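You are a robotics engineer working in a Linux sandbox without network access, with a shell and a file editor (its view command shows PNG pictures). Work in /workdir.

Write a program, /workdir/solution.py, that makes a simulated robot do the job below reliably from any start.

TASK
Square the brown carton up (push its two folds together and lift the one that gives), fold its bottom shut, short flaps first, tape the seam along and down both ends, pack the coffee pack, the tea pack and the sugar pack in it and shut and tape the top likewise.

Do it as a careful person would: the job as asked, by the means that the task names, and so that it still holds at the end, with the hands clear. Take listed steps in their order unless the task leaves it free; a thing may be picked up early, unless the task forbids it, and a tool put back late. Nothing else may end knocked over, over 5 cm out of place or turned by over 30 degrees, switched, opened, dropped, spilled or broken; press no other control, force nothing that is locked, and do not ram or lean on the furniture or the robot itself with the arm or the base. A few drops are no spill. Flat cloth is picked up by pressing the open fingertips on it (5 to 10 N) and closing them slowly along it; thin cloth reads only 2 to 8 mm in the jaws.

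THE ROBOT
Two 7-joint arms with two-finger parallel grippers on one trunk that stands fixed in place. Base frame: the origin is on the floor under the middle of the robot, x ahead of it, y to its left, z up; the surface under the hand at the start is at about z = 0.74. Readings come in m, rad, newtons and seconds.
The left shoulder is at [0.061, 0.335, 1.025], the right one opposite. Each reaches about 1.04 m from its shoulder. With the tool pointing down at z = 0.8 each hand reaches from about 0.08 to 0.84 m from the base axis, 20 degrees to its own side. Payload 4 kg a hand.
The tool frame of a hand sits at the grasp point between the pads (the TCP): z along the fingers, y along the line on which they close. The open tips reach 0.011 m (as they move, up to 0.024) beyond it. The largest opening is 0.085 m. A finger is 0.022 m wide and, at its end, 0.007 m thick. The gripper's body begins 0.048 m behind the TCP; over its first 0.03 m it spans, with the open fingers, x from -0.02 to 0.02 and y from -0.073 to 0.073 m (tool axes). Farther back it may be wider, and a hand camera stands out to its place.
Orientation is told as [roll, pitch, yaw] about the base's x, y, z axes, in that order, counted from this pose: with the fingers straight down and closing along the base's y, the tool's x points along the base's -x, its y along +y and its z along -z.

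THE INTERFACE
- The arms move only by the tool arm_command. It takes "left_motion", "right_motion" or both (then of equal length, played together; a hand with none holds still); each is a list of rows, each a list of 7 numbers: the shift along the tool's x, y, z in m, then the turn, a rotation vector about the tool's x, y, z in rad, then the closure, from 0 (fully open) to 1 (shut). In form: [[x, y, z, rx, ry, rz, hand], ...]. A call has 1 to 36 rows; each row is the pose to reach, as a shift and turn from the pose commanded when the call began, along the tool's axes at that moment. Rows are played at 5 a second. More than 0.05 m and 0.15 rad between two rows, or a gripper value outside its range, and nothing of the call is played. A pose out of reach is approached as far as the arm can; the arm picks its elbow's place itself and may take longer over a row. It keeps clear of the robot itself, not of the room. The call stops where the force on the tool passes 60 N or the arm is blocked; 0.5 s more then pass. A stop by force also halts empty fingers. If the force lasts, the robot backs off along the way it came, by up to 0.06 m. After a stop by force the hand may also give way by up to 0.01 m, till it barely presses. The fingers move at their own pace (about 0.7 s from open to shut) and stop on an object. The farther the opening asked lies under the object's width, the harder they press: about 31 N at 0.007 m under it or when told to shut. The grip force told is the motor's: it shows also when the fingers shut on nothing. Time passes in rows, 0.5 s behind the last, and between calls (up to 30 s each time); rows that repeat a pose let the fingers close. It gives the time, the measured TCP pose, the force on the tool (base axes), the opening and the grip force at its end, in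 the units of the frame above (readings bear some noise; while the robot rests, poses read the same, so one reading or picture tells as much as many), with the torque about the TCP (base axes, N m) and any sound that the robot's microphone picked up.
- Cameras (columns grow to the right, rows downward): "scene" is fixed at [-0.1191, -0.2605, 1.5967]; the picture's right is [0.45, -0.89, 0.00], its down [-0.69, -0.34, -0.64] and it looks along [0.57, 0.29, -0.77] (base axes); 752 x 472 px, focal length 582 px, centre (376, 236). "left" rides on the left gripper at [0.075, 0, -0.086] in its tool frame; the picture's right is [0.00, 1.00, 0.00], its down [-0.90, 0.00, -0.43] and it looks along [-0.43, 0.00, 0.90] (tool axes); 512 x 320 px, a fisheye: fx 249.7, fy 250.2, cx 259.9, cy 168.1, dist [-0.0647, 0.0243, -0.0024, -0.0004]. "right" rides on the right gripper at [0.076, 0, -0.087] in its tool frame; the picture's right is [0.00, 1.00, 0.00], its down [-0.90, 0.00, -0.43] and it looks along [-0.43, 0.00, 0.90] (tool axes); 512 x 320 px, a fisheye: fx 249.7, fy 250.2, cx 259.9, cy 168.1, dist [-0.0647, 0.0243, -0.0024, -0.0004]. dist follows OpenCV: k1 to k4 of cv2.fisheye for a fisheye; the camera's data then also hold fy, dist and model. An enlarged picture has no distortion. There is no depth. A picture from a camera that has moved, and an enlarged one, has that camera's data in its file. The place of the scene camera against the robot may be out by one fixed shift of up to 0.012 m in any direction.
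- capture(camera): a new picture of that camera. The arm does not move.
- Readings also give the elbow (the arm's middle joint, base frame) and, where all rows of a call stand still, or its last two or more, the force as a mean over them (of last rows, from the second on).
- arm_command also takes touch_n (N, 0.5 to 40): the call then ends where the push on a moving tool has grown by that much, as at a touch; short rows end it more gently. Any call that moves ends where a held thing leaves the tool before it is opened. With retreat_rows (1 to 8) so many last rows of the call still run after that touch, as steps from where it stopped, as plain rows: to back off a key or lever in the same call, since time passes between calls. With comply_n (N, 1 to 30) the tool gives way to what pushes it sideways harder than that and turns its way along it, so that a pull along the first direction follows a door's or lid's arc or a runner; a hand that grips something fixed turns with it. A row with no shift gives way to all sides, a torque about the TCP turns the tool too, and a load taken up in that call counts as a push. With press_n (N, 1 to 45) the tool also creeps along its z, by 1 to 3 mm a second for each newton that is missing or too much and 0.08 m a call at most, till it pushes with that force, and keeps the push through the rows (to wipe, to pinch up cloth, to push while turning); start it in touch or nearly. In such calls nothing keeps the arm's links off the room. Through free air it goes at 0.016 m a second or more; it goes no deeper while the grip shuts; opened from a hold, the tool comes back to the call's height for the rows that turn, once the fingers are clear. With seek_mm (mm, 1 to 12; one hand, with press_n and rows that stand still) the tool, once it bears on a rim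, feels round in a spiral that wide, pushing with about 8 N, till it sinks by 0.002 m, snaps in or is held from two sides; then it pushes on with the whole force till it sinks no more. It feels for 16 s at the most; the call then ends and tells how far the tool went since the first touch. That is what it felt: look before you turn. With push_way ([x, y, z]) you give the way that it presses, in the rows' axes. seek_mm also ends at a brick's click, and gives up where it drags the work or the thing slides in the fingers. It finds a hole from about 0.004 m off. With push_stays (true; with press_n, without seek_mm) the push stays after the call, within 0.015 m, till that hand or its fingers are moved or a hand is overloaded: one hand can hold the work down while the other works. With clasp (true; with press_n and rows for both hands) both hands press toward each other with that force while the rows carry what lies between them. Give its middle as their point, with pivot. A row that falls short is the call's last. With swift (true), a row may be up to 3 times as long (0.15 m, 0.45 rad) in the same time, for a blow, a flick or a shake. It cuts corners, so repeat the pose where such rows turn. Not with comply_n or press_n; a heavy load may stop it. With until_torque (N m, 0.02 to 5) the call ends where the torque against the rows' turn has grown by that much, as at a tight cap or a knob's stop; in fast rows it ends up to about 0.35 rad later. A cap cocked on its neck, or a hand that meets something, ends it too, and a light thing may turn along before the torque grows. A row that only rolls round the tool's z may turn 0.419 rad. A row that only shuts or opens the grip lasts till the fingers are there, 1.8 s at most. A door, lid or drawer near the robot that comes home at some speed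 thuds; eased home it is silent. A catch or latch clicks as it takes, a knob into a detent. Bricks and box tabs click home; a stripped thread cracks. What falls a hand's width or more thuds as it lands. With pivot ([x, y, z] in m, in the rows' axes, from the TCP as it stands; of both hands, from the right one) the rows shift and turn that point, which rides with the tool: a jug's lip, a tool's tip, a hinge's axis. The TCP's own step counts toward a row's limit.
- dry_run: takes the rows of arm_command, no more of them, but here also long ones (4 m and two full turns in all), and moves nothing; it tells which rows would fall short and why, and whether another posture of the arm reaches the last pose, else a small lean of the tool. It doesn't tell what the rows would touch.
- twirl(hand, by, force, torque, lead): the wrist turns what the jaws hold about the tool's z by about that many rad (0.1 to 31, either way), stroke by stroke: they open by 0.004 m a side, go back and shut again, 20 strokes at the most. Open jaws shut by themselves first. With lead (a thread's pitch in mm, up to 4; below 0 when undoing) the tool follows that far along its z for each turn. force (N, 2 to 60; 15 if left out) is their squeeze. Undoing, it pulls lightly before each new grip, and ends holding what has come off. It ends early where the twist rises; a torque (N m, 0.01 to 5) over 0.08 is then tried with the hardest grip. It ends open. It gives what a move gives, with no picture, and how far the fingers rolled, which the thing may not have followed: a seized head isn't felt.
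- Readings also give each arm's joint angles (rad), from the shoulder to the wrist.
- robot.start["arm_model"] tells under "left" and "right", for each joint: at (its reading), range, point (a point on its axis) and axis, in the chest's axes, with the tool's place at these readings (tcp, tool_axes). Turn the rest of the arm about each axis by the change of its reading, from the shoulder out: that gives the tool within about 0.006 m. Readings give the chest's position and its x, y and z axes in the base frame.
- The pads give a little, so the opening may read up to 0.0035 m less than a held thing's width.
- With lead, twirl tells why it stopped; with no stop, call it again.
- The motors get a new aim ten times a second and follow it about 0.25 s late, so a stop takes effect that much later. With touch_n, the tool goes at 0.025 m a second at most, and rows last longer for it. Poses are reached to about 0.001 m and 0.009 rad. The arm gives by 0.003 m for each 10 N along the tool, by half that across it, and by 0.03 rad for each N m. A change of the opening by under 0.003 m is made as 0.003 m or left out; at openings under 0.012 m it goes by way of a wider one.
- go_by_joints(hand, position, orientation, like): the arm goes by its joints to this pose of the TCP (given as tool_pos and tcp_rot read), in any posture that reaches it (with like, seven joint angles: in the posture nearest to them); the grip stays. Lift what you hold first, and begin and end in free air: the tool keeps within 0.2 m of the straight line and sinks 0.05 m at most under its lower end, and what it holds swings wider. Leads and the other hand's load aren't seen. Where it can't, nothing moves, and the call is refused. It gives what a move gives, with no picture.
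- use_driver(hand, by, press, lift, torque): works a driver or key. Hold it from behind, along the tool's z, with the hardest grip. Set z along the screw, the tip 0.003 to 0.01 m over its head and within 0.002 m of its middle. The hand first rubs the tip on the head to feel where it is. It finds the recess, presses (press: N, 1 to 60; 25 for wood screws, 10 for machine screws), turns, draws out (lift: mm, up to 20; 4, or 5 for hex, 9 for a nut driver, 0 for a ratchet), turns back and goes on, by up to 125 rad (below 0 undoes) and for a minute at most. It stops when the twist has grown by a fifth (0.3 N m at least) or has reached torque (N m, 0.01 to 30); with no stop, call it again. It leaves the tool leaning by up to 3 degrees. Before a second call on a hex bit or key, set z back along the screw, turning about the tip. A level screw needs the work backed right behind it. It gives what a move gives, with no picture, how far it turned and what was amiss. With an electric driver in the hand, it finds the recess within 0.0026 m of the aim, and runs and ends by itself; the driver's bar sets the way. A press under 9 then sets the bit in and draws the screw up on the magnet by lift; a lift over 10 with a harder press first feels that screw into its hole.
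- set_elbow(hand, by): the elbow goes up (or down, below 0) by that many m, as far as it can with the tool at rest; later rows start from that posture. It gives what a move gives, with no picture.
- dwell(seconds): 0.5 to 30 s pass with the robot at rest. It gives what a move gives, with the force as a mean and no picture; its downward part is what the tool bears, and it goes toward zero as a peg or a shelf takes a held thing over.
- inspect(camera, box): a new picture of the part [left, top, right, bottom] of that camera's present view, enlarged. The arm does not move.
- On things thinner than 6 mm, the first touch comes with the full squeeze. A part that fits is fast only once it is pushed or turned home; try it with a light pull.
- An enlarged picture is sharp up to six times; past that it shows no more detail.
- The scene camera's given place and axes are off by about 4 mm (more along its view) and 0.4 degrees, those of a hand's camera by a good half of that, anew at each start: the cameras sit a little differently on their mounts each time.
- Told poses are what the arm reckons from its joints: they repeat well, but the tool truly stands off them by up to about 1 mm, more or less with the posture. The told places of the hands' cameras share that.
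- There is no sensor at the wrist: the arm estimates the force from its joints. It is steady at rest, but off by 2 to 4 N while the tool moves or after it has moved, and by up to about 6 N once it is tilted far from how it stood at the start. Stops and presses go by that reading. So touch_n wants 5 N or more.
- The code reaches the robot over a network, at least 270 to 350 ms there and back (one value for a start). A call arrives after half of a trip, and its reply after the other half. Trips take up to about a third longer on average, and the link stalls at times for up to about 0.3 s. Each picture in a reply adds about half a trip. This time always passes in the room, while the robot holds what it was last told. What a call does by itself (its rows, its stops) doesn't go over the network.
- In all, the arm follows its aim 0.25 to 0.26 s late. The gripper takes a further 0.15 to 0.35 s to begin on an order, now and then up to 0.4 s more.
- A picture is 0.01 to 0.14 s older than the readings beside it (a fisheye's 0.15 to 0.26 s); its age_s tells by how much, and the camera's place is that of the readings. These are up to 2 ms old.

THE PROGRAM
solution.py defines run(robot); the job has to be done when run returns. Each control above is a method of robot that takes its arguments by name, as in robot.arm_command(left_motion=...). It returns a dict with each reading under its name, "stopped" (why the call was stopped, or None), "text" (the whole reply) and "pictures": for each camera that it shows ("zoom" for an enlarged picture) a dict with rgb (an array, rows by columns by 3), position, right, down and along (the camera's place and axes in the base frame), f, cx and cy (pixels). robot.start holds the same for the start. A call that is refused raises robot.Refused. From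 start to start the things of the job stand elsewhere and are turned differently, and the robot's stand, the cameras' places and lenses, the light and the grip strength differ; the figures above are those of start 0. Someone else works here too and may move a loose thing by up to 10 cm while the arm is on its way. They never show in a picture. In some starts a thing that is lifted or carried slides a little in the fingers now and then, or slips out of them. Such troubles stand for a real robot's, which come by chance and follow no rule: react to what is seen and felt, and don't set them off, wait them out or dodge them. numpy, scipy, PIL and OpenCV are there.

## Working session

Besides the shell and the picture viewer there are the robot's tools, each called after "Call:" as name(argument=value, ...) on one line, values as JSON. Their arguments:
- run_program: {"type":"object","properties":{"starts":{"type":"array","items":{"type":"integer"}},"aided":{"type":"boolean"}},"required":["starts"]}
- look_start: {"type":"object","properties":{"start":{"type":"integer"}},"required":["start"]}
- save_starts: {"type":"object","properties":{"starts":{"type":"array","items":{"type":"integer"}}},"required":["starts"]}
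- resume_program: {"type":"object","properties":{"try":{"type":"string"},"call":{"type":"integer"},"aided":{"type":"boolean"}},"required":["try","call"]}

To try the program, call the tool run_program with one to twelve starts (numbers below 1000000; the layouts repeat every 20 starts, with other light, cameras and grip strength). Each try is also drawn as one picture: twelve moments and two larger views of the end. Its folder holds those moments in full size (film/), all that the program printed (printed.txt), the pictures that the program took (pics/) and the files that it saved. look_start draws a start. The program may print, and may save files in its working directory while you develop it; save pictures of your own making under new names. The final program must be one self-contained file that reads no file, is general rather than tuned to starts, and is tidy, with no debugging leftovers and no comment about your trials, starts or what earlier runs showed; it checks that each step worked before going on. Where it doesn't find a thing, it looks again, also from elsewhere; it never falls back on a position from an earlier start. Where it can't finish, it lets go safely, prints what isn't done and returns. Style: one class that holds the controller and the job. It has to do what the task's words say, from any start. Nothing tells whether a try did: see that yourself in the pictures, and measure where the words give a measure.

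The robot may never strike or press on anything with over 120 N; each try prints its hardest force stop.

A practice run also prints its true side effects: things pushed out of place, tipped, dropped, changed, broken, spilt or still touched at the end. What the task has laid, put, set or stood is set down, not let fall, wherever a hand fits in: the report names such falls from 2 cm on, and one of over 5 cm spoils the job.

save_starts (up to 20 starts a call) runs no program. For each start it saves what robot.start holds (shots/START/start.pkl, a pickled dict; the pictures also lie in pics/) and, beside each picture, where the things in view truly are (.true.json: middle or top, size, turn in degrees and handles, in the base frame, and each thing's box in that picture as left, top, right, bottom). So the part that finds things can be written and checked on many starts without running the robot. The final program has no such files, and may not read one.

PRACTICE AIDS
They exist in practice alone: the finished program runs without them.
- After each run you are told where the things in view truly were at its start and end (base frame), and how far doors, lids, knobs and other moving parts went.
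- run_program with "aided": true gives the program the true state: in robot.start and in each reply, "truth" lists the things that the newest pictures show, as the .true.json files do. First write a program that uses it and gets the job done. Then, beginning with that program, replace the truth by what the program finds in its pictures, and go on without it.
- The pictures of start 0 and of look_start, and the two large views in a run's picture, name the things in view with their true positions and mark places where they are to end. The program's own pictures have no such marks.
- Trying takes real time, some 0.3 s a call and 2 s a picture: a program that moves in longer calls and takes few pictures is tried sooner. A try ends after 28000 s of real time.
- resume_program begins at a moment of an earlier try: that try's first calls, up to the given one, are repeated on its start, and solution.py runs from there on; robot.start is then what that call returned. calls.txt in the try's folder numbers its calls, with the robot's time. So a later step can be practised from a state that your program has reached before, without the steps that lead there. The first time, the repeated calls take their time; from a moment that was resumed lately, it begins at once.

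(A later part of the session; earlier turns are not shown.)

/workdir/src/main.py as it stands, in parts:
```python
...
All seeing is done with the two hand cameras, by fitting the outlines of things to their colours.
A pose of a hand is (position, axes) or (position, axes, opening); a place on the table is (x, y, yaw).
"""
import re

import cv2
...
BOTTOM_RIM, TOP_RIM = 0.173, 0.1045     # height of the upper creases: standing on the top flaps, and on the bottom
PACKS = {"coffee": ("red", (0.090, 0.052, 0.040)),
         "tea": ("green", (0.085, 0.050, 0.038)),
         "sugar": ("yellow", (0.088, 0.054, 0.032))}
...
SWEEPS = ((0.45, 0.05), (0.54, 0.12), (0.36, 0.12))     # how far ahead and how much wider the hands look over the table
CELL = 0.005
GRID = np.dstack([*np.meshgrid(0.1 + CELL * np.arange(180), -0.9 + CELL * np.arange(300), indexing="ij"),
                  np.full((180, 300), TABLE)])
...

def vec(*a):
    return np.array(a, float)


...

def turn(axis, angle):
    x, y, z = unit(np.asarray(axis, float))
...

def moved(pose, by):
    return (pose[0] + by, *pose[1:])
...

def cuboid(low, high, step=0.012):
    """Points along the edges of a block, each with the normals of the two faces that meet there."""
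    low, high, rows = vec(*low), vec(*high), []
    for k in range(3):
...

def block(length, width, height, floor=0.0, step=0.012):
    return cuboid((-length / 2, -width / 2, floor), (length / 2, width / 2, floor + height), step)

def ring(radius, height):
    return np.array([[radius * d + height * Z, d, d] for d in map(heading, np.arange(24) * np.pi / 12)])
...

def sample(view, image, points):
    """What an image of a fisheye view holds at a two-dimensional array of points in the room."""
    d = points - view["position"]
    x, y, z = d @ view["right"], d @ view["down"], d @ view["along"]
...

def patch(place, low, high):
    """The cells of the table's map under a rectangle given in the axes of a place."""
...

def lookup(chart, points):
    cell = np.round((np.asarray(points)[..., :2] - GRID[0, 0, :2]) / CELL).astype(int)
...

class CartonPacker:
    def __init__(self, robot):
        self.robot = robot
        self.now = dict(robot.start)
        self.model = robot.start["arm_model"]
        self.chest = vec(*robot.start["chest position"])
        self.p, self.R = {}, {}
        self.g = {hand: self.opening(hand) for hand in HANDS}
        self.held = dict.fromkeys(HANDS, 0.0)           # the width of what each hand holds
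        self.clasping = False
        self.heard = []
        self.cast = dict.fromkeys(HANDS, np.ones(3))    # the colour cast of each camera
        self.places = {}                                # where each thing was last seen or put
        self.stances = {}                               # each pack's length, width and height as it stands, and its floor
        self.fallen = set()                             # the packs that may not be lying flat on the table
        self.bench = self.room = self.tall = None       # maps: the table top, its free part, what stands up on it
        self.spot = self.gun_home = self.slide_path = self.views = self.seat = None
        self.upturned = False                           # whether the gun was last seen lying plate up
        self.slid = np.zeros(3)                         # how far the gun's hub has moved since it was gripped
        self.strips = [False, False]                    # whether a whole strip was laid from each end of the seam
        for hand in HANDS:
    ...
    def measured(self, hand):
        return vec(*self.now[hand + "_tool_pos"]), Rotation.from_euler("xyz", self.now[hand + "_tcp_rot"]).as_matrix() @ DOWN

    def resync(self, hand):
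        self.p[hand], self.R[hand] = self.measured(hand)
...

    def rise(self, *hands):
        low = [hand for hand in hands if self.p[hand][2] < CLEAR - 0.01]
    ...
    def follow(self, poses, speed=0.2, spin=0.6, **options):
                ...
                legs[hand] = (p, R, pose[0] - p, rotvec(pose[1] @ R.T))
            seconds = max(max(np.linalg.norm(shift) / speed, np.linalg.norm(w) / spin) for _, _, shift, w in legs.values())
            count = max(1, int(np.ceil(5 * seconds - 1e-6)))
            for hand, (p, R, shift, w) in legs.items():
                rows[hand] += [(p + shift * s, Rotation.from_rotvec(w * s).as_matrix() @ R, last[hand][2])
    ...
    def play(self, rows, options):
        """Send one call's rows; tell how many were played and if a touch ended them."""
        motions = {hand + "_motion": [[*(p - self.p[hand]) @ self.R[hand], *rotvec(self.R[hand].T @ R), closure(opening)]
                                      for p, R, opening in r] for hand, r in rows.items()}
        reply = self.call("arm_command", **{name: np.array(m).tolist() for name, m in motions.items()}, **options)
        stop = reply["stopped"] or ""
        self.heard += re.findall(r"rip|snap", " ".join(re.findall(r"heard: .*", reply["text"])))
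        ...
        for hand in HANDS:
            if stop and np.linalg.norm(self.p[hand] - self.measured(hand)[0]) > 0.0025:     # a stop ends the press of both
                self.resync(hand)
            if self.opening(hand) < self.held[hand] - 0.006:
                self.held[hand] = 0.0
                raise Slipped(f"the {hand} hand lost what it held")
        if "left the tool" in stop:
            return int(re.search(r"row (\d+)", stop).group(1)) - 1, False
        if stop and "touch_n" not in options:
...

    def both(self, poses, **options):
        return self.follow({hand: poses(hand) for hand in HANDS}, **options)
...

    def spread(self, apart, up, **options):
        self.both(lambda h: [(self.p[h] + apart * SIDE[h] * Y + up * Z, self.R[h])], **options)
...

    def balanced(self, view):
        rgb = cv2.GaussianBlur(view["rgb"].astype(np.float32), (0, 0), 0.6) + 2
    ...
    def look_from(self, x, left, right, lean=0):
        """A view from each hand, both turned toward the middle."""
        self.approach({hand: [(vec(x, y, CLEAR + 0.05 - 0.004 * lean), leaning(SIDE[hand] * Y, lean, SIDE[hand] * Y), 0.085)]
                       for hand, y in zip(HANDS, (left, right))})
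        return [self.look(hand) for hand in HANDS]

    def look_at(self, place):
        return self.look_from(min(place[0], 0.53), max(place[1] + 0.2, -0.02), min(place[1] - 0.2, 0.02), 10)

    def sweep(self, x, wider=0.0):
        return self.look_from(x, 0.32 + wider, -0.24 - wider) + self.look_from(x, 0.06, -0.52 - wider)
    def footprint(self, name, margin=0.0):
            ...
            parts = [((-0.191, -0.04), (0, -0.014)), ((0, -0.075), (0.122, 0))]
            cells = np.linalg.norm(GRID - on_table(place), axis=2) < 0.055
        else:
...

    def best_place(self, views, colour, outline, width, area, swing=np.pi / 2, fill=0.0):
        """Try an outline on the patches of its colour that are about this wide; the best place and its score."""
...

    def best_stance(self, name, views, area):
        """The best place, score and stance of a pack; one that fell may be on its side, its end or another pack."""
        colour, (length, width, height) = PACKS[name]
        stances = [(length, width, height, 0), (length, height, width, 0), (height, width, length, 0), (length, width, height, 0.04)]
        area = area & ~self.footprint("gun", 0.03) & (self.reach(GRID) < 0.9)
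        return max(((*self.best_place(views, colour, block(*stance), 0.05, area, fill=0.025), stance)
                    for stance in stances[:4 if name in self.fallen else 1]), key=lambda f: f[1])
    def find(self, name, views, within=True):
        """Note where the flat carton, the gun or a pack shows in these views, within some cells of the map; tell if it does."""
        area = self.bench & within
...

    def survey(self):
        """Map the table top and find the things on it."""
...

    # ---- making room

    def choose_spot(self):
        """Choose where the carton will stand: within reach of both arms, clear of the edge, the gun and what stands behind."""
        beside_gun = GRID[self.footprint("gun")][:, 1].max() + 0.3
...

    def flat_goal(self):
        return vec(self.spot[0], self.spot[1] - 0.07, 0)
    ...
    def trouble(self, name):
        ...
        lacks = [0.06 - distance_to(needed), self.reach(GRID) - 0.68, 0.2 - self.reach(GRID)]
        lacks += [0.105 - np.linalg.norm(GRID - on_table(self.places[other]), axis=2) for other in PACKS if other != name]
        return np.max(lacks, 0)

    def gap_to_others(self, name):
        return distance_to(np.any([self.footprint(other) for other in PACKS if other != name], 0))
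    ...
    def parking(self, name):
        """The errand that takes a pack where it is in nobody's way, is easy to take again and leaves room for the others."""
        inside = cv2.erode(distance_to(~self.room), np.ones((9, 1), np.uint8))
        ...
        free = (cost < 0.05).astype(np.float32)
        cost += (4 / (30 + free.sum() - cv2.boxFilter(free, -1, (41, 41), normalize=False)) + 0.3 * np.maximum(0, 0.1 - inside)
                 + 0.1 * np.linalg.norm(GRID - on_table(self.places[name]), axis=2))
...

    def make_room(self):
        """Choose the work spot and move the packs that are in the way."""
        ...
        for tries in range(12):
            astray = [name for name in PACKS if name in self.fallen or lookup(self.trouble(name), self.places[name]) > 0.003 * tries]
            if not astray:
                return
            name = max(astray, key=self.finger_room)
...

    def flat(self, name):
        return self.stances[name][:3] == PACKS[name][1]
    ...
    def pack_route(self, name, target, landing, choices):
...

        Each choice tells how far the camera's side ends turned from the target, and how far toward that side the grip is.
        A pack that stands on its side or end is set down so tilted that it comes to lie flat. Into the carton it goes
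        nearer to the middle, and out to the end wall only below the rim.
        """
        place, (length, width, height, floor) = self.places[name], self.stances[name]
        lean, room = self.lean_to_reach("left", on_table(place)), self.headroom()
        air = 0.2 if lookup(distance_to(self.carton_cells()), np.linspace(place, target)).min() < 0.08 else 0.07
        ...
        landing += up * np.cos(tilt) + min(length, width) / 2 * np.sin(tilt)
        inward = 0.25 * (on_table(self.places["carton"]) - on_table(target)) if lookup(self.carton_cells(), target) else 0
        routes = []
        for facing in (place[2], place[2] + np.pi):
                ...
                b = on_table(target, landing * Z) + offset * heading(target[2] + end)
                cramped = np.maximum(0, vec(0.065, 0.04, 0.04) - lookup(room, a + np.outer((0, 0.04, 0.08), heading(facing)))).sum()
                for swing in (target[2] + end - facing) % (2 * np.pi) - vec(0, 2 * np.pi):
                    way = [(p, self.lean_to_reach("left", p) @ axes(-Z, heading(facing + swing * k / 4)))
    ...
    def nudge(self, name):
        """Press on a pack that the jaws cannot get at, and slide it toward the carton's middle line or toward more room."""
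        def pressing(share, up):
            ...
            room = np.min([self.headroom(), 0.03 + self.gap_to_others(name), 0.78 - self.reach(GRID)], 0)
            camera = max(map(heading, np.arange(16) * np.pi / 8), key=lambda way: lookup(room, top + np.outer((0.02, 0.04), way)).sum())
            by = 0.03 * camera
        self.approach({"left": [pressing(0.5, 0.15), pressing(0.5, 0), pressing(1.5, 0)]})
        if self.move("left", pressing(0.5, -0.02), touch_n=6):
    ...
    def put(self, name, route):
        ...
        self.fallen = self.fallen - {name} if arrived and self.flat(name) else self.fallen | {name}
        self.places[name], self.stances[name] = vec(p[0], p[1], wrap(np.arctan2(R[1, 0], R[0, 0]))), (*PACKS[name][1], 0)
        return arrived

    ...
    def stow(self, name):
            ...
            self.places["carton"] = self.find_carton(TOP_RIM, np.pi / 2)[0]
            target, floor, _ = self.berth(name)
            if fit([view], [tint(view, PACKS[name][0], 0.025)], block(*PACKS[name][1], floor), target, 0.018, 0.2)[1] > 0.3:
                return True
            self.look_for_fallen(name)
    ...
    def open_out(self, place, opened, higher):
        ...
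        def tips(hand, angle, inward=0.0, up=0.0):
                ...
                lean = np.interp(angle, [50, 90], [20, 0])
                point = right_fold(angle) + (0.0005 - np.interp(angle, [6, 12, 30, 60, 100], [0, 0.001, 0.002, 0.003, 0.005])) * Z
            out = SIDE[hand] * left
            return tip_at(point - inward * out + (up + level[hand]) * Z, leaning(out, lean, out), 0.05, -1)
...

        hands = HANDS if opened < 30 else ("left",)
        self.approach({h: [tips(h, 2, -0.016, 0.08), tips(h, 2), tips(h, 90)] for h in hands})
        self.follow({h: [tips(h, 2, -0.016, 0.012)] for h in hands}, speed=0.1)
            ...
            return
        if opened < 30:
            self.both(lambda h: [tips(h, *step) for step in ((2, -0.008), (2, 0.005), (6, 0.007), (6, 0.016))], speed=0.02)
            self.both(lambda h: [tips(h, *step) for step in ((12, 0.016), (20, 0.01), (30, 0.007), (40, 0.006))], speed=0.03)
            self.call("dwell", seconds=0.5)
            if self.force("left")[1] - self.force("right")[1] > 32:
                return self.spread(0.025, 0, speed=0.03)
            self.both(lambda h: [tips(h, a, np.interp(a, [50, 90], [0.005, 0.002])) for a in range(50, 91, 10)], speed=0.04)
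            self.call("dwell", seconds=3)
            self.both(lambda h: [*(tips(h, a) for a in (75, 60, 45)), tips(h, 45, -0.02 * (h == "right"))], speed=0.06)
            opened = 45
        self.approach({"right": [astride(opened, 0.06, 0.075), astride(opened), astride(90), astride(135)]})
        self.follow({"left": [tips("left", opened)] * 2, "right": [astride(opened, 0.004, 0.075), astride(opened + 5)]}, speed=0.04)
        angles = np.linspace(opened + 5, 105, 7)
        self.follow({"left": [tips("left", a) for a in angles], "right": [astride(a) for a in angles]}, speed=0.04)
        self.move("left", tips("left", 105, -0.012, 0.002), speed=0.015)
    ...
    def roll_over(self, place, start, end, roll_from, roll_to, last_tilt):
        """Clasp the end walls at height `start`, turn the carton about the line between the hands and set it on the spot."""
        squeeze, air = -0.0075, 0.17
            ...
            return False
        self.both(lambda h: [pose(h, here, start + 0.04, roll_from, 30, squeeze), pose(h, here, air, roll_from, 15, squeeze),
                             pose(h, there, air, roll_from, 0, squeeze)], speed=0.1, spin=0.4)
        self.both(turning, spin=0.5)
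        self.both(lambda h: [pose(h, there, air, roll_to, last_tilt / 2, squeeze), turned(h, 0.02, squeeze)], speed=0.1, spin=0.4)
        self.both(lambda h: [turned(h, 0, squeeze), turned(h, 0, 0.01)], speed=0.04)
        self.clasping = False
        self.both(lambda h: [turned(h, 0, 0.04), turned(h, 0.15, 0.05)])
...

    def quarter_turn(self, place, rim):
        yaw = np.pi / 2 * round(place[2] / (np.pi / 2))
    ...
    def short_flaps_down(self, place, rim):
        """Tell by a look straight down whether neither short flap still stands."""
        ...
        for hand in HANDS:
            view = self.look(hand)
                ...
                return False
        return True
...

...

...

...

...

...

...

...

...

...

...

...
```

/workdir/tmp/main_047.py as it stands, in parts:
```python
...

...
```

```bash
cd /workdir && cat > tmp/e7.py <<'EOF'
exec(open('tmp/ed.py').read())
def doc(head,text):
    """add a docstring under a def line"""
    global s
    assert s.count(head+'\n')==1,head
    ind=' '*(len(head)-len(head.lstrip())+4)
    s=s.replace(head+'\n',head+'\n'+ind+'"""'+text+'"""\n')

# ---- module level
rep('''A pose of a hand is (position, axes) or (position, axes, opening); a place on the table is (x, y, yaw).
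''','''A pose of a hand is (position, axes) or (position, axes, opening); a place on the table is (x, y, yaw).
Folded card springs back, so every crease is bent as far as it goes and held till it has set. Each seam gets two
strips of tape, one from each end wall, with the carton turned round between them.
''')
rep('''GRID = np.dstack(''','''GRID = np.dstack(''')
rep('CELL = 0.005\n','CELL = 0.005                            # the maps of the table have cells of this size, at the points of GRID\n')
rep('PACKS = {"coffee": ("red", (0.090, 0.052, 0.040)),\n','PACKS = {"coffee": ("red", (0.090, 0.052, 0.040)),      # colour and size, in the order of packing\n')
rep('\n\ndef vec(*a):','\n\n# ---- geometry\n\ndef vec(*a):')
rep('\n\ndef cuboid(','\n\n# ---- the outlines of things\n\ndef cuboid(')
rep('\n\ndef sample(','\n\n# ---- pictures and maps\n\ndef sample(')
doc('def turn(axis, angle):','The matrix of a turn about an axis.')
doc('def block(length, width, height, floor=0.0, step=0.012):','The outline of a block about the middle of its foot.')
doc('def ring(radius, height):','The outline of a level circle.')
doc('def lookup(chart, points):','What a map of the table holds under these points.')
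between('    def best_place(self','    def best_stance(','')
rep('def patch(place, low, high):','''def best_place(views, colour, outline, width, area, swing=np.pi / 2, fill=0.0):
    """Try an outline on the patches of its colour that are about this wide; the best place and its score."""
    images = [tint(view, colour, fill) for view in views]
    seen = np.max([sample(v, i, GRID + outline[:, 0, 2].max() * Z) for v, i in zip(views, images)], 0) * area
    peak = cv2.GaussianBlur(seen, (0, 0), 0.4 * width / CELL) - cv2.GaussianBlur(seen, (0, 0), 1.2 * width / CELL)
    tops = np.argwhere((peak == cv2.dilate(peak, np.ones((9, 9), np.uint8))) & (peak > 0.08))
    fits = [fit(views, images, outline, (*GRID[i, j, :2], 0), 0.018 + 0.12 * width, swing)
            for i, j in sorted(tops, key=lambda top: -peak[top[0], top[1]])[:4]]
    place, score = max(fits, key=lambda f: f[1], default=(np.zeros(3), 0))
    return vec(place[0], place[1], wrap(place[2], 2 * swing)), score


def morph(cells, operation, size):
    return cv2.morphologyEx(cells.astype(np.uint8), operation, np.ones((size, size), np.uint8))


def bare_top(views):
    """Where the table's near edge is, and the cells of the map in which its grey top shows."""
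    red, green, blue = np.moveaxis([sample(view, view["colour"], GRID) for view in views], 3, 0)
    light = (red + green + blue) / 3
    step = np.log((light[:, 2:72] + 0.02) / (light[:, :70] + 0.02)) * (light[:, :70] > 0.02)
    edge = GRID[np.median(step[:, :, 60:220], axis=2).sum(0).argmax() + 1, 0, 0]
    grey = (red - blue < 0.028 * (red + blue + 0.02)) & (light > 0.17) & (green < 1.1 * red + 0.03)
    return edge, np.any([morph(cells, cv2.MORPH_OPEN, 5) for cells in grey], 0) & (GRID[..., 0] > edge)


def patch(place, low, high):''')
s=s.replace('self.best_place(','best_place(')
rep('''    def gun_grip(self, place, upturned=False):
        return on_table(place, HANDLE_END if upturned else GRIP_FROM_HUB), axes(-Z, heading(place[2]))

''','')
rep('def moved(pose, by):','''def gun_grip(place, upturned=False):
    """The pose of the hand on the handle of the lying tape gun."""
    return on_table(place, HANDLE_END if upturned else GRIP_FROM_HUB), axes(-Z, heading(place[2]))


def moved(pose, by):''')
s=s.replace('self.gun_grip(','gun_grip(')

# ---- the arms
rep('class CartonPacker:\n','class CartonPacker:\n    """The controller of both arms, and the job."""\n\n')
rep('''        self.p, self.R = {}, {}
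''','''        self.p, self.R = {}, {}                         # each hand's commanded position and axes, then its opening
''')
rep('''        self.clasping = False
        self.heard = []
''','''        self.clasping = False                           # whether the carton is between the hands
        self.heard = []                                 # the sounds of the tape
''')
rep("# each pack's length, width and height as it stands, and its floor","# each pack's length, width, height and floor as it stands")
rep('''        self.spot = self.gun_home = self.slide_path = self.views = self.seat = None
        self.upturned = False                           # whether the gun was last seen lying plate up
        self.slid = np.zeros(3)                         # how far the gun's hub has moved since it was gripped
''','''        self.spot = self.slide_path = None              # where the carton is worked on, and its way there
        self.views = None                               # the last views of the standing carton
        self.gun_home = None                            # where the gun lay at first
        self.upturned = False                           # whether the gun was last seen lying plate up
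        self.seat, self.slid = HUB, np.zeros(3)         # where its hub was when gripped, and how far it has moved
''')
rep('''        return vec(*self.now[hand + "_tool_pos"]), Rotation.from_euler("xyz", self.now[hand + "_tcp_rot"]).as_matrix() @ DOWN
''','''        R = Rotation.from_euler("xyz", self.now[hand + "_tcp_rot"]).as_matrix() @ DOWN
        return vec(*self.now[hand + "_tool_pos"]), R
''')
doc('    def resync(self, hand):','Take the measured pose for the commanded one, as the robot does after a stop.')
doc('    def rise(self, *hands):','Take hands up to where they travel freely.')
doc('    def both(self, poses, **options):','Lead both hands through the poses that a function gives for each.')
doc('    def spread(self, apart, up, **options):','Move both hands away from each other, and up.')
rep('''            seconds = max(max(np.linalg.norm(shift) / speed, np.linalg.norm(w) / spin) for _, _, shift, w in legs.values())
''','''            seconds = max(max(np.linalg.norm(shift) / speed, np.linalg.norm(w) / spin)
                          for _, _, shift, w in legs.values())
''')
rep('''        motions = {hand + "_motion": [[*(p - self.p[hand]) @ self.R[hand], *rotvec(self.R[hand].T @ R), closure(opening)]
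                                      for p, R, opening in r] for hand, r in rows.items()}
        reply = self.call("arm_command", **{name: np.array(m).tolist() for name, m in motions.items()}, **options)
''','''        def row(hand, p, R, opening):
            return np.r_[(p - self.p[hand]) @ self.R[hand], rotvec(self.R[hand].T @ R), closure(opening)].tolist()

        motions = {hand + "_motion": [row(hand, *pose) for pose in poses] for hand, poses in rows.items()}
        reply = self.call("arm_command", **motions, **options)
''')
rep('''            if stop and np.linalg.norm(self.p[hand] - self.measured(hand)[0]) > 0.0025:     # a stop ends the press of both
                self.resync(hand)
''','''            if stop and np.linalg.norm(self.p[hand] - self.measured(hand)[0]) > 0.0025:
                self.resync(hand)       # a stop ends the press of both hands
''')
rep('''        if "left the tool" in stop:
''','''        if "left the tool" in stop:     # the jaws show no loss, so only a thing that they pressed on was let go
''')

# ---- seeing
doc('    def balanced(self, view):',"A view with its colours smoothed and freed of the camera's cast.")
rep('''        self.approach({hand: [(vec(x, y, CLEAR + 0.05 - 0.004 * lean), leaning(SIDE[hand] * Y, lean, SIDE[hand] * Y), 0.085)]
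''','''        height = CLEAR + 0.05 - 0.004 * lean
        self.approach({hand: [(vec(x, y, height), leaning(SIDE[hand] * Y, lean, SIDE[hand] * Y), 0.085)]
''')
doc('    def look_at(self, place):','Two views of a place, from its left and its right.')
doc('    def sweep(self, x, wider=0.0):','Four views that cover the table.')
rep('''        stances = [(length, width, height, 0), (length, height, width, 0), (height, width, length, 0), (length, width, height, 0.04)]
''','''        stances = [(length, width, height, 0), (length, height, width, 0), (height, width, length, 0),
                   (length, width, height, 0.04)]
''')
rep('Note where the flat carton, the gun or a pack shows in these views, within some cells of the map; tell if it does.',
    'Note where the flat carton, the gun or a pack shows in these views and cells of the map; tell if it does.')
between('    def survey(self):','    # ---- making room','''    def learn_casts(self, views):
        """Take each camera's colour cast from the grey that it sees on the table; the views freed of it."""
        for hand in HANDS:
            pixels = np.vstack([sample(view, view["rgb"], GRID[40:130, 60:240]).reshape(-1, 3)
                                for view in views if view["hand"] == hand])
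            low, high = pixels.min(1), pixels.max(1)
            grey = pixels[(high < 248) & (low > 70) & (low > 0.8 * high)].astype(float)
            if len(grey):
                self.cast[hand] = np.median(grey / grey.mean(1, keepdims=True), 0)
        return [self.balanced(view) for view in views]

    def survey(self):
        """Map the table top and find the things on it."""
        for x, wider in SWEEPS:
            views = self.learn_casts(self.sweep(x, wider))
            edge, bare = bare_top(views)
            columns = GRID[0, bare[GRID[:, 0, 0] < edge + 0.45].sum(0) > 30, 1]
            if len(columns) >= 20:
                break
        else:
            raise Failed("the table top is not to be seen")
        self.bench = (GRID[..., 0] > edge) & (GRID[..., 1] >= columns.min()) & (GRID[..., 1] <= columns.max())
        for name in ("flat carton", "gun", *PACKS):
            if not self.find(name, views):
                self.search(name)
            bare |= self.footprint(name, 0.005 if name == "flat carton" else 0.025)
        self.room = (morph(bare, cv2.MORPH_CLOSE, 7) > 0) & self.bench
        self.tall = ~self.room & (GRID[..., 0] > edge + 0.25) & (GRID[..., 1] < columns.max() - 0.03)

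''')

# ---- making room
rep('Choose where the carton will stand: within reach of both arms, clear of the edge, the gun and what stands behind.',
    'Choose where the carton will stand: in reach of both arms, off the edge, the gun and what stands behind.')
doc('    def flat_goal(self):','Where the flat carton has to lie so that it opens out on the work spot.')
rep('''        lacks += [0.105 - np.linalg.norm(GRID - on_table(self.places[other]), axis=2) for other in PACKS if other != name]
''','''        lacks += [0.105 - distance_from(self.places[other]) for other in PACKS if other != name]
''')
rep('def lookup(chart, points):','''def distance_from(place):
    """For each cell of the map the distance to a place."""
    return np.linalg.norm(GRID - on_table(place), axis=2)


def lookup(chart, points):''')
rep('cells = np.linalg.norm(GRID - on_table(place), axis=2) < 0.055','cells = distance_from(place) < 0.055')
doc('    def gap_to_others(self, name):','For each cell of the map, the distance to the other packs.')
rep("The errand that takes a pack where it is in nobody's way, is easy to take again and leaves room for the others.",
    "The errand that takes a pack out of the way, where it is easy to take again and leaves room for the rest.")
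between('        cost += (4 / (30 + free.sum()','    def make_room','''        left_over = free.sum() - cv2.boxFilter(free, -1, (41, 41), normalize=False)
        cost += 4 / (30 + left_over) + 0.3 * np.maximum(0, 0.1 - inside) + 0.1 * distance_from(self.places[name])
        offsets = (-0.012, 0.012) if self.in_carton(name) else (0,)
        target = vec(*GRID.reshape(-1, 3)[cost.argmin(), :2], 0)
        return target, 0.0, [(end, offset) for end in (0, np.pi) for offset in offsets]

''')
rep('''            astray = [name for name in PACKS if name in self.fallen or lookup(self.trouble(name), self.places[name]) > 0.003 * tries]
''','''            astray = [name for name in PACKS
                      if name in self.fallen or lookup(self.trouble(name), self.places[name]) > 0.003 * tries]
''')

# ---- the packs
doc('    def flat(self, name):','Whether a pack lies on one of its broad faces.')
between("        Each choice tells how far",'        """\n        place, (length',
'''        Each choice tells how far the camera's side ends turned from the target, and how far toward that side the grip
        is. A pack that stands on its side or end is set down so tilted that it comes to lie flat. Into the carton it
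        goes nearer to the middle, and out to the end wall only below the rim.
''')
rep('''        inward = 0.25 * (on_table(self.places["carton"]) - on_table(target)) if lookup(self.carton_cells(), target) else 0
''','''        inward = 0.25 * vec(*(self.places["carton"] - target)[:2], 0) if lookup(self.carton_cells(), target) else 0
''')
rep('''                cramped = np.maximum(0, vec(0.065, 0.04, 0.04) - lookup(room, a + np.outer((0, 0.04, 0.08), heading(facing)))).sum()
''','''                gaps = lookup(room, a + np.outer((0, 0.04, 0.08), heading(facing)))
                cramped = np.maximum(0, vec(0.065, 0.04, 0.04) - gaps).sum()
''')
rep("Press on a pack that the jaws cannot get at, and slide it toward the carton's middle line or toward more room.",
    "Press on a pack that the jaws cannot get at, and slide it toward the carton's middle or toward more room.")
rep('''            camera = max(map(heading, np.arange(16) * np.pi / 8), key=lambda way: lookup(room, top + np.outer((0.02, 0.04), way)).sum())
''','''            camera = max(map(heading, np.arange(16) * np.pi / 8),
                         key=lambda way: lookup(room, top + np.outer((0.02, 0.04), way)).sum())
''')
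rep('''        self.places[name], self.stances[name] = vec(p[0], p[1], wrap(np.arctan2(R[1, 0], R[0, 0]))), (*PACKS[name][1], 0)
''','''        self.places[name] = vec(p[0], p[1], wrap(np.arctan2(R[1, 0], R[0, 0])))
        self.stances[name] = (*PACKS[name][1], 0)
''')
rep('''            target, floor, _ = self.berth(name)
            if fit([view], [tint(view, PACKS[name][0], 0.025)], block(*PACKS[name][1], floor), target, 0.018, 0.2)[1] > 0.3:
''','''            (colour, size), (target, floor, _) = PACKS[name], self.berth(name)
            if fit([view], [tint(view, colour, 0.025)], block(*size, floor), target, 0.018, 0.2)[1] > 0.3:
''')

# ---- the carton
rep('''                point = right_fold(angle) + (0.0005 - np.interp(angle, [6, 12, 30, 60, 100], [0, 0.001, 0.002, 0.003, 0.005])) * Z
''','''                under = np.interp(angle, [6, 12, 30, 60, 100], [0, 0.001, 0.002, 0.003, 0.005])
                point = right_fold(angle) + (0.0005 - under) * Z
''')
rep('''        hands = HANDS if opened < 30 else ("left",)
''','''        # feel for the table beside the folds
        hands = HANDS if opened < 30 else ("left",)
''')
between('''        if opened < 30:
            self.both(lambda h: [tips(h, *step)''','            self.call("dwell", seconds=0.5)\n            if self.force("left")[1]','''
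        # squeeze the folds and lift the right one; a carton that does not give is let go
        if opened < 30:
            squeezing = (2, -0.008), (2, 0.005), (6, 0.007), (6, 0.016)
            lifting = (12, 0.016), (20, 0.01), (30, 0.007), (40, 0.006)
            self.both(lambda h: [tips(h, *step) for step in squeezing], speed=0.02)
            self.both(lambda h: [tips(h, *step) for step in lifting], speed=0.03)
''')
rep('''            self.both(lambda h: [tips(h, a, np.interp(a, [50, 90], [0.005, 0.002])) for a in range(50, 91, 10)], speed=0.04)
''','''            self.both(lambda h: [tips(h, a, np.interp(a, [50, 90], [0.005, 0.002])) for a in range(50, 91, 10)],
                      speed=0.04)
''')
rep('''            opened = 45
        self.approach({"right": [astride(''','''            opened = 45

        # bend it past square, the left hand as a backstop for as long as there is room for it
        self.approach({"right": [astride(''')
rep('''        self.follow({"left": [tips("left", opened)] * 2, "right": [astride(opened, 0.004, 0.075), astride(opened + 5)]}, speed=0.04)
''','''        self.follow({"left": [tips("left", opened)] * 2, "right": [astride(opened, 0.004, 0.075), astride(opened + 5)]},
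                    speed=0.04)
''')
rep("Clasp the end walls at height `start`, turn the carton about the line between the hands and set it on the spot.",
    "Clasp the end walls, turn the carton about the line between the hands and set it on the work spot.\n\n        The hands hold it at the height `start` before the turn and `end` after it. Tell if they got hold of it.\n        ")
rep('''        self.both(lambda h: [pose(h, here, start + 0.04, roll_from, 30, squeeze), pose(h, here, air, roll_from, 15, squeeze),
''','''        self.both(lambda h: [pose(h, here, start + 0.04, roll_from, 30, squeeze),
                             pose(h, here, air, roll_from, 15, squeeze),
''')
rep('''        self.both(lambda h: [pose(h, there, air, roll_to, last_tilt / 2, squeeze), turned(h, 0.02, squeeze)], speed=0.1, spin=0.4)
''','''        self.both(lambda h: [pose(h, there, air, roll_to, last_tilt / 2, squeeze), turned(h, 0.02, squeeze)],
                  speed=0.1, spin=0.4)
''')
doc('    def quarter_turn(self, place, rim):','Turn the standing carton by a right angle; its place after that.')
rep('''        self.approach({h: [(on_table(place, vec(0.127 * SIDE[h], 0, rim + 0.15)), axes(-Z, -SIDE[h] * Y), 0.085)] for h in HANDS})
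''','''        self.approach({h: [(on_table(place, vec(0.127 * SIDE[h], 0, rim + 0.15)), axes(-Z, -SIDE[h] * Y), 0.085)]
                       for h in HANDS})
''')
rep('''            flap = [[on_table(place, vec(SIDE[hand] * LONG, y, rim + z)) for y in (-0.03, 0, 0.03)] for z in (0.045, 0.06)]
            if sample(view, tint(view, "brown"), np.array(flap)).mean() > 0.7:
''','''            flap = [[(SIDE[hand] * LONG, y, rim + z) for y in (-0.03, 0, 0.03)] for z in (0.045, 0.06)]
            if sample(view, tint(view, "brown"), on_table(place, flap)).mean() > 0.7:
''')
rep("# the short flaps could not be bent far, so one hand keeps them down at first","# over the packs the short flaps cannot be bent far, so one hand keeps them down at first")
doc('    def shut(self, rim, packed):','Fold the upper four flaps shut, the short ones first.')
doc('    def turn_upright(self):','Turn the carton over onto its taped bottom.')

# ---- the gun
rep('''        red = (sample(view, tint(view, "red"), p + plane @ R.T) > 0.5).astype(np.uint8)
        rims = cv2.findContours(cv2.morphologyEx(red, cv2.MORPH_OPEN, np.ones((5, 5), np.uint8)),
                                cv2.RETR_EXTERNAL, cv2.CHAIN_APPROX_NONE)[0]
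''','''        red = sample(view, tint(view, "red"), p + plane @ R.T) > 0.5
        rims = cv2.findContours(morph(red, cv2.MORPH_OPEN, 5), cv2.RETR_EXTERNAL, cv2.CHAIN_APPROX_NONE)[0]
''')
rep("Poses that turn the gun from lying at its home to upright, a length from the carton, its nose just over the table.",
    "Poses that turn the gun from lying at its home to upright beside the carton, its nose just over the table.")
rep("Take a gun that does not lie flat by the middle of its handle, draw it off what it leans on and tip it over.",
    "Take a gun that does not lie flat by its handle, draw it off what it leans on and tip it over.")
rep("Lift the upturned gun by its handle's end, so that it swings down in the jaws, and lay it on its other side.",
    "Lift the upturned gun by its tail, so that it swings down in the jaws, and lay it on its other side.")
between('        turning = min(([(over - 0.07','        self.find_gun([*turning','''        ways = [[(over - 0.07 * Y + height * Z, axes(-Z, heading(yaw))) for yaw in yaws]
                for yaws in np.linspace(self.places["gun"][2], (-np.pi / 2, 3 * np.pi / 2), 5).T]
        turning = min(ways, key=lambda poses: self.posture("right", [(p, R), *poses])[1])
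''')
rep('''        self.move("right", (p + 0.25 * Z, R), moved(self.overhead("right", (p, R)), (height - 0.35) * Z), *turning, speed=0.12)
''','''        self.move("right", (p + 0.25 * Z, R), self.overhead("right", (p, R), TABLE + height), *turning, speed=0.12)
''')
rep('''        return not self.upturned and (abs(wrap(self.places["gun"] - self.gun_home, 2 * np.pi)) < (0.02, 0.02, 0.15)).all()
''','''        off = abs(wrap(self.places["gun"] - self.gun_home, 2 * np.pi))
        return not self.upturned and (off < (0.02, 0.02, 0.15)).all()
''')
doc('    def bring_gun_home(self):','Find a gun that got away and lay it back where it was.')
rep('''            self.move("right", (self.p["right"] + up, self.R["right"]), moved(home, up), moved(home, 0.02 * Z), speed=0.15)
''','''            lifted = self.p["right"] + up, self.R["right"]
            self.move("right", lifted, moved(home, up), moved(home, 0.02 * Z), speed=0.15)
''')
rep('''        def hold(up):
''','''        def hold(up):
            """The left fingertips on both long flaps, at the near end of the seam."""
''')
rep('''        def gun(x, up, y=0.0):
''','''        def gun(x, up, y=0.0):
            """The gun upright, its roller at a point measured from the middle of the seam."""
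''')
between('            ahead = (x - (self.p["right"]','            return "snap" not in self.heard','''            p, R, along = self.p["right"], self.R["right"], heading(place[2])
            ahead = (x - (p + R @ ROLLER - on_table(place)) @ along) * along
            self.move("right", *[(p, R)] * 5, (p + ahead, R), speed=0.03, press_n=press, push_way=(-Z @ R).tolist())
''')
rep('''            """Roll up the far wall and over its edge while the left hand holds the carton; tell if the tape is being drawn."""
            wall = np.interp(self.now["right_grip_force"], [20, 28], [0.097, 0.102]) - 0.001 * misses   # weak jaws give way
''','''            """Roll up the far wall and over its edge, deeper if the jaws are weak; tell if the tape is being drawn."""
            wall = np.interp(self.now["right_grip_force"], [20, 28], [0.097, 0.102]) - 0.001 * misses
''')
rep('''        place, swing, self.slid = self.settle(rim, 0)''','''        def finish_strip():
            """Roll on to the near end as the left hand makes way, then draw the gun off and tip it to cut the tape."""
            self.move("left", hold(0.03), moved(hold(0.12), 0.22 * Y))
            self.strips[end] = roll_to(-0.088) and self.heard.count("rip") >= 6
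            p, R = gun(-0.075, 0.09)
            self.move("right", gun(-0.088, 0.03), (p, turn(Y, rad(20)) @ R), speed=0.1)
            self.move("right", gun(-0.05, 0.035, -0.08), gun(-0.03, 0.0, -0.15), swing[-1], speed=0.2)

        def back_out():
            """Take the gun away by the far end, the left hand still on the flaps."""
            self.shift("right", 0.025 * Z, speed=0.05)
            behind = gun(0.13, self.p["right"][2] - gun(0, 0)[0][2])
            self.move("right", behind, gun(0.13, low + 0.01), gun(0.13, low + 0.01, -0.13), swing[-1], speed=0.1)

        place, swing, self.slid = self.settle(rim, 0)''')
between('            press = float(np.clip(14','''        self.move("right", *swing[::-1]''','''            press = float(np.clip(14 + misses / 2 + self.force("right")[2], 8, 22))     # about 10 N on the seam
            if self.gun_slid() < leeway and begin_strip():
                finish_strip()
            else:
                back_out()
''')
rep('''        ends = {view["hand"]: redder(view, [vec(SIDE[view["hand"]] * LONG, 0, rim - down) for down in (0.012, 0.022, 0.032)])
                for view in self.views}
''','''        ends = {hand: redder(view, [vec(SIDE[hand] * LONG, 0, rim - down) for down in (0.012, 0.022, 0.032)])
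                for hand, view in zip(HANDS, self.views)}
''')
doc('    def lay_strip(self, rim, end):','Get one whole strip laid from the far end, and the gun back to its home.')

# ---- the job
doc('    def run(self):','Go through the steps; whatever goes wrong, say what is left and let go.')
rep('''        except (Failed, self.robot.Refused) as reason:
            print(f"Stopped''','''        except Exception as reason:
            print(f"Stopped''')
rep('''        except (Failed, self.robot.Refused) as reason:
            print(f"The hands could''','''        except Exception as reason:
            print(f"The hands could''')
save()
EOF
python3 tmp/e7.py && python3 tmp/lint.py 120
```

```text
unused __init__
store only []
no doc: [('vec', 1), ('unit', 1), ('rotvec', 1), ('heading', 1), ('wrap', 1), ('moved', 1), ('closure', 1), ('morph', 1), ('run', 1), ('__init__', 22), ('call', 3), ('measured', 2), ('opening', 1), ('force', 1), ('move', 1), ('shift', 1), ('jaws', 1), ('release', 2), ('stand_aside', 1), ('look', 1), ('in_carton', 1), ('gun_at_home', 2), ('steps', 9)]
long Counter() 1489
```

```bash
cd /workdir && cat > tmp/eq.py <<'EOF'
import sys,pickle,importlib.util,numpy as np
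def load(p):
    sp=importlib.util.spec_from_file_location('m',p); m=importlib.util.module_from_spec(sp); sp.loader.exec_module(m); return m
D='runs/061_start169'
def trace(m):
    out=[]; shots=pickle.load(open(D+'/shots.pkl','rb'))
    class Rb:
        class Refused(Exception): pass
        def __getattr__(s,n):
            def f(**a):
                out.append((n,a)); return dict(stopped=None,text='heard: rip, rip, rip\n')
            return f
    class K(m.CartonPacker):
        def resync(s,h): pass
        def measured(s,h): return s.p[h],s.R[h]
        def settle(s,rim,yaw): return m.vec(*s.spot[:2],yaw+0.01)
        def look_closely(s,h,n): return True
        def grip(s,h,w): return True
        def search_gun(s): pass
        def move(s,h,*poses,**o):
            if 'touch_n' in o and s.tag=='open':
                super().move(h,(poses[-1][0]+0.0074*m.Z,*poses[-1][1:])); return True
            return super().move(h,*poses,**o)
    s=K.__new__(K); s.__dict__.update(pickle.load(open(D+'/state3.pkl','rb'))[1]); s.robot=Rb(); s.tag=''
    s.now={'right_grip_force':25,'left_force':[0,12,10],'right_force':[0,-12,-4],'right_gripper_width':0.022,'left_gripper_width':0.05}
    views=[s.balanced(x['view']) for x in shots[:4]]; s.sweep=lambda *a:views
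    s.survey(); out.append(('survey',[s.bench.sum(),s.room.sum(),s.tall.sum(),*np.ravel(list(s.places.values()))]))
    s.gun_home=s.places['gun']; s.choose_spot(); s.plan_slide(); out.append(('park',[s.parking(n)[0] for n in m.PACKS]))
    c=lambda y:m.vec(*s.spot[:2],y)
    hub=[x for x in shots if x['who'][0]=='hub_in_hand'][0]['view']
    s.look=lambda h:s.balanced(hub)
    R=np.array([hub['right'],hub['down'],hub['along']]).T@np.linalg.inv(np.array([[0,1,0],[-.9,0,-.43],[-.43,0,.9]]).T)
    s.p['right'],s.R['right']=np.array(hub['position'])-R@[.076,0,-.087],R; out.append(('hub',s.hub_in_hand())); s.R['right']=m.DOWN
    s.hub_in_hand=lambda:m.HUB.copy()
    s.tag='open'; s.open_out(c(0),0,0); s.tag=''
    s.roll_over(c(0),0.0735,0.1225,30,120,10); s.fold_short(c(1.57),m.BOTTOM_RIM,158); out.append(('down',s.short_flaps_down(c(0),0.1)))
    s.quarter_turn(c(0),0.17); s.now['left_force']=[0,12,10]; s.fold_long(c(0),m.TOP_RIM,True); s.tape(m.TOP_RIM,0,0)
    s.now['right_gripper_width']=0.03; s.tape(m.BOTTOM_RIM,1,1); s.now['right_gripper_width']=0.022
    s.upturned=True; s.turn_gun_over(); s.lay_gun_over(m.handle_outline(25),m.vec(.5,-.3,1),25)
    s.places['carton']=c(1.57); s.nudge('tea')
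    for n in m.PACKS: s.put(n,s.pack_route(n,*s.berth(n)))
    s.views=[s.balanced(x['view']) for x in shots[-2:]]; r=s.taped(c(1.57),m.TOP_RIM); out.append(('taped',[r[0],*r[1].values()]))
    return out
a,b=trace(load(sys.argv[1])),trace(load('src/main.py')); print(len(a),len(b)); bad=0
for (n,x),(k,y) in zip(a,b):
    if isinstance(x,dict): ok=n==k and x.keys()==y.keys() and all(x[q]==y[q] if isinstance(x[q],str) else np.shape(x[q])==np.shape(y[q]) and np.allclose(x[q],y[q],atol=1e-7) for q in x)
    else: ok=np.allclose(x,y); print(n,ok,np.round(np.array(x,float),3).ravel()[:6])
    bad+=not ok
print('differences',bad)
EOF
python3 tmp/eq.py tmp/main_062.py
```

```text
173 173
survey True [ 2.5116e+04  1.9775e+04  1.0722e+04  4.8100e-01 -9.0000e-02  6.3700e-01]
park True [0.53  0.17  0.    0.695 0.22  0.   ]
hub True [ 0.07  -0.026 -0.029]
down True [1.]
taped True [1. 1. 1.]
differences 0
```

```bash
cd /workdir && sed -n 1,50p src/main.py; sed -n '/    def tape(self/,$p' src/main.py
```

```text
"""Square up a flat carton, shut and tape its bottom, pack it, and shut and tape its top.

All seeing is done with the two hand cameras, by fitting the outlines of things to their colours.
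A pose of a hand is (position, axes) or (position, axes, opening); a place on the table is (x, y, yaw).
Folded card springs back, so every crease is bent as far as it goes and held till it has set. Each seam gets two
strips of tape, one from each end wall, with the carton turned round between them.
"""
import re

import cv2
import numpy as np
from scipy.spatial.transform import Rotation

X, Y, Z = np.eye(3)
rad = np.radians
HANDS = ("left", "right")
SIDE = {"left": 1.0, "right": -1.0}
DOWN = np.diag([-1.0, 1.0, -1.0])
TABLE = 0.74
CLEAR = TABLE + 0.35                    # above this height the hands travel freely
WRIST = 0.309                           # from the wrist to the grasp point

LONG, SHORT = 0.1018, 0.0718            # from the carton's middle to the middle of its end and side walls
BOARD = 0.0035                          # the thickness of its card
BOTTOM_RIM, TOP_RIM = 0.173, 0.1045     # height of the upper creases: standing on the top flaps, and on the bottom
PACKS = {"coffee": ("red", (0.090, 0.052, 0.040)),      # colour and size, in the order of packing
         "tea": ("green", (0.085, 0.050, 0.038)),
         "sugar": ("yellow", (0.088, 0.054, 0.032))}

HUB_RADIUS, HANDLE_WIDTH = 0.036, 0.022
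GRIP_FROM_HUB = np.array([-0.070, -0.0265, 0.030])    # in the axes of the gun as it lies, from the table up
HANDLE_END = np.array([-0.156, 0.0265, 0.028])        # likewise, where it lies plate up
HUB = np.array([0.070, -0.0265, -0.028])              # these three in the axes of the hand that holds it
ROLLER = np.array([0.177, 0.0325, 0.001])
GUN_CORNERS = np.array([[0.19, 0.04, 0.03], [0.18, 0.0, 0.03], [0.1, -0.075, 0.03]])

COLOURS = {"red": (2, 15, 0.16, 0.06), "brown": (31, 8, 0.24, 0.06),    # hue, its spread, least saturation and value
           "yellow": (46, 9.5, 0.24, 0.3), "green": (125, 55, 0.085, 0.06)}
SWEEPS = ((0.45, 0.05), (0.54, 0.12), (0.36, 0.12))     # how far ahead and how much wider the hands look over the table
CELL = 0.005                            # the maps of the table have cells of this size, at the points of GRID
GRID = np.dstack([*np.meshgrid(0.1 + CELL * np.arange(180), -0.9 + CELL * np.arange(300), indexing="ij"),
                  np.full((180, 300), TABLE)])


class Failed(Exception):
    """A step could not be done."""


class Slipped(Failed):
    """What a hand held is no longer in it."""
    def tape(self, rim, end, misses):
        """Lay one strip up the far end wall and along the seam, and note whether it ran unbroken.

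        With each miss so far, the roller is pressed harder and the gun may have slid more in the jaws.
        """
        def hold(up):
            """The left fingertips on both long flaps, at the near end of the seam."""
            return tip_at(on_table(place, vec(-0.06, 0, rim + up)), leaning(-X, 25, X), 0.06, -1)

        def gun(x, up, y=0.0):
            """The gun upright, its roller at a point measured from the middle of the seam."""
            R = turn(Z, place[2]) @ axes(Y, -Z)
            return self.seated((on_table(place, vec(x, y, rim + up)) - R @ ROLLER, R))

        def roll_to(x):
            """Roll along the seam under a steady press; tell if the tape held and the roller ran freely."""
            p, R, along = self.p["right"], self.R["right"], heading(place[2])
            ahead = (x - (p + R @ ROLLER - on_table(place)) @ along) * along
            self.move("right", *[(p, R)] * 5, (p + ahead, R), speed=0.03, press_n=press, push_way=(-Z @ R).tolist())
            return "snap" not in self.heard and self.opening("right") < HANDLE_WIDTH + 0.002

        def begin_strip():
            """Roll up the far wall and over its edge, deeper if the jaws are weak; tell if the tape is being drawn."""
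            wall = np.interp(self.now["right_grip_force"], [20, 28], [0.097, 0.102]) - 0.001 * misses
            self.move("left", hold(-0.0055), speed=0.05)
            self.move("right", gun(0.119, -0.062), gun(wall, -0.052), gun(wall, -0.042), speed=0.02)
            self.heard = []
            self.move("right", gun(wall, 0.005), gun(wall, 0.016 + 0.8 * (0.102 - wall)), gun(0.092, 0.012), speed=0.02)
            return "rip" in self.heard and roll_to(0.03)

        def finish_strip():
            """Roll on to the near end as the left hand makes way, then draw the gun off and tip it to cut the tape."""
            self.move("left", hold(0.03), moved(hold(0.12), 0.22 * Y))
            self.strips[end] = roll_to(-0.088) and self.heard.count("rip") >= 6
            p, R = gun(-0.075, 0.09)
            self.move("right", gun(-0.088, 0.03), (p, turn(Y, rad(20)) @ R), speed=0.1)
            self.move("right", gun(-0.05, 0.035, -0.08), gun(-0.03, 0.0, -0.15), swing[-1], speed=0.2)

        def back_out():
            """Take the gun away by the far end, the left hand still on the flaps."""
            self.shift("right", 0.025 * Z, speed=0.05)
            behind = gun(0.13, self.p["right"][2] - gun(0, 0)[0][2])
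            self.move("right", behind, gun(0.13, low + 0.01), gun(0.13, low + 0.01, -0.13), swing[-1], speed=0.1)

        place, swing, self.slid = self.settle(rim, 0), self.swing(), np.zeros(3)
        low, leeway = 0.035 - rim, 0.007 + 0.002 * misses
        self.find_gun([*swing, gun(0.13, low), gun(-0.09, 0.01)])
        if not self.gun_at_home():
            raise Slipped("the tape gun is not at its place")
        self.approach({"left": [hold(0.1), hold(0)]})
        self.grip_gun()
        self.move("left", hold(0.06), hold(-0.0055), speed=0.05)
        if not 3 < self.force("left")[2] < 25:
            raise Failed("the flaps do not lie flat under the hand")
        self.move("right", *swing, speed=0.12, spin=0.5)
        if self.gun_slid() < leeway:
            self.move("right", gun(0.13, low, -0.13), gun(0.13, low), gun(0.13, -0.062), speed=0.12)
            self.call("dwell", seconds=0.5)
            press = float(np.clip(14 + misses / 2 + self.force("right")[2], 8, 22))     # about 10 N on the seam
            if self.gun_slid() < leeway and begin_strip():
                finish_strip()
            else:
                back_out()
        self.move("right", *swing[::-1], speed=0.12, spin=0.5)
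        self.lay_gun_down()
        if not (self.look_closely("right", "gun") and self.gun_at_home()):
            raise Slipped("the tape gun is not at its place")

    def taped(self, place, rim):
        """Whether tape shows all along the seam, and for each hand whether it does on the end wall that it faces."""
        def redder(view, points):
            across = np.array([0, 0.008, -0.008, 0.045, -0.045, 0.052, -0.052])[:, None] * Y
            colour = sample(view, view["colour"], on_table(place, np.array(points)[:, None] + across))
            redness = colour[..., 0] / (colour[..., 1] + 1e-6)
            return redness[:, :3].mean(1) > 1.07 * redness[:, 3:].mean(1)

        seam = np.any([redder(view, [vec(x, 0, rim) for x in np.linspace(-0.08, 0.08, 11)]) for view in self.views], 0)
        ends = {hand: redder(view, [vec(SIDE[hand] * LONG, 0, rim - down) for down in (0.012, 0.022, 0.032)])
                for hand, view in zip(HANDS, self.views)}
        return seam.all(), {hand: end.sum() >= 2 for hand, end in ends.items()}

    def lay_strip(self, rim, end):
        """Get one whole strip laid from the far end, and the gun back to its home."""
        for misses in range(7):
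            try:
                if self.places["gun"] is None:
                    self.bring_gun_home()
                if not self.strips[end]:
                    self.tape(rim, end, misses)
                if self.strips[end]:
                    return
            except Slipped as reason:
                print(f"The hands look for the tape gun, because {reason}.")
                self.release("right", 0.06)
                self.places["gun"] = None
        raise Failed("no unbroken strip of tape could be laid")

    def seal(self, rim):
        """Tape the seam from each end wall in turn, until it is covered and taped down both."""
        self.strips = [False, False]
        leaving = "left" if self.sense() > 0 else "right"
        for attempt in range(6):
            end = attempt % 2
            if not self.strips[end]:
                self.lay_strip(rim, end)
            place = self.quarter_turn(self.settle(rim, 0), rim)
            seam, ends = self.taped(place, rim)
            self.strips[end] = ends[leaving] and seam
            if all(self.strips) and all(ends.values()):
                return
            self.swivel(place, rim, (1 + self.sense()) * np.pi / 2)
        raise Failed("the tape does not cover the seam and both ends")

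    # ---- the job

    def steps(self):
        return [("find the things", self.survey),
                ("make room for the carton", self.make_room),
                ("square the carton up", self.square_up),
                ("fold the bottom shut", lambda: self.shut(BOTTOM_RIM, False)),
                ("tape the bottom", lambda: self.seal(BOTTOM_RIM)),
                ("turn the carton upright", self.turn_upright),
                ("pack the coffee, the tea and the sugar", self.fill),
                ("fold the top shut", lambda: self.shut(TOP_RIM, True)),
                ("tape the top", lambda: self.seal(TOP_RIM))]

    def let_go(self):
        """Set down whatever the hands hold and take them out of the way."""
        if self.clasping:
            self.spread(0, -0.12, touch_n=8)
            apart = 0.03 * unit(self.p["left"] - self.p["right"])
            self.both(lambda h: [(self.p[h] + SIDE[h] * apart, self.R[h])], speed=0.04)
        for hand in HANDS:
            if self.held[hand]:
                upright = axes(-Z, np.cross(Z, self.R[hand][:, 1]))
                self.move(hand, (vec(*self.p[hand][:2], TABLE + 0.02), upright), touch_n=8)
                self.release(hand, self.opening(hand) + 0.012)
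        self.rise(*HANDS)

    def run(self):
        """Go through the steps; whatever goes wrong, say what is left and let go."""
        steps = self.steps()
        try:
            while steps:
                steps[0][1]()
                print("Done:", steps.pop(0)[0])
        except Exception as reason:
            print(f"Stopped, because {reason}. Not done:", "; ".join(name for name, _ in steps))
        try:
            self.let_go()
        except Exception as reason:
            print(f"The hands could not be taken clear, because {reason}.")


def run(robot):
    CartonPacker(robot).run()
```

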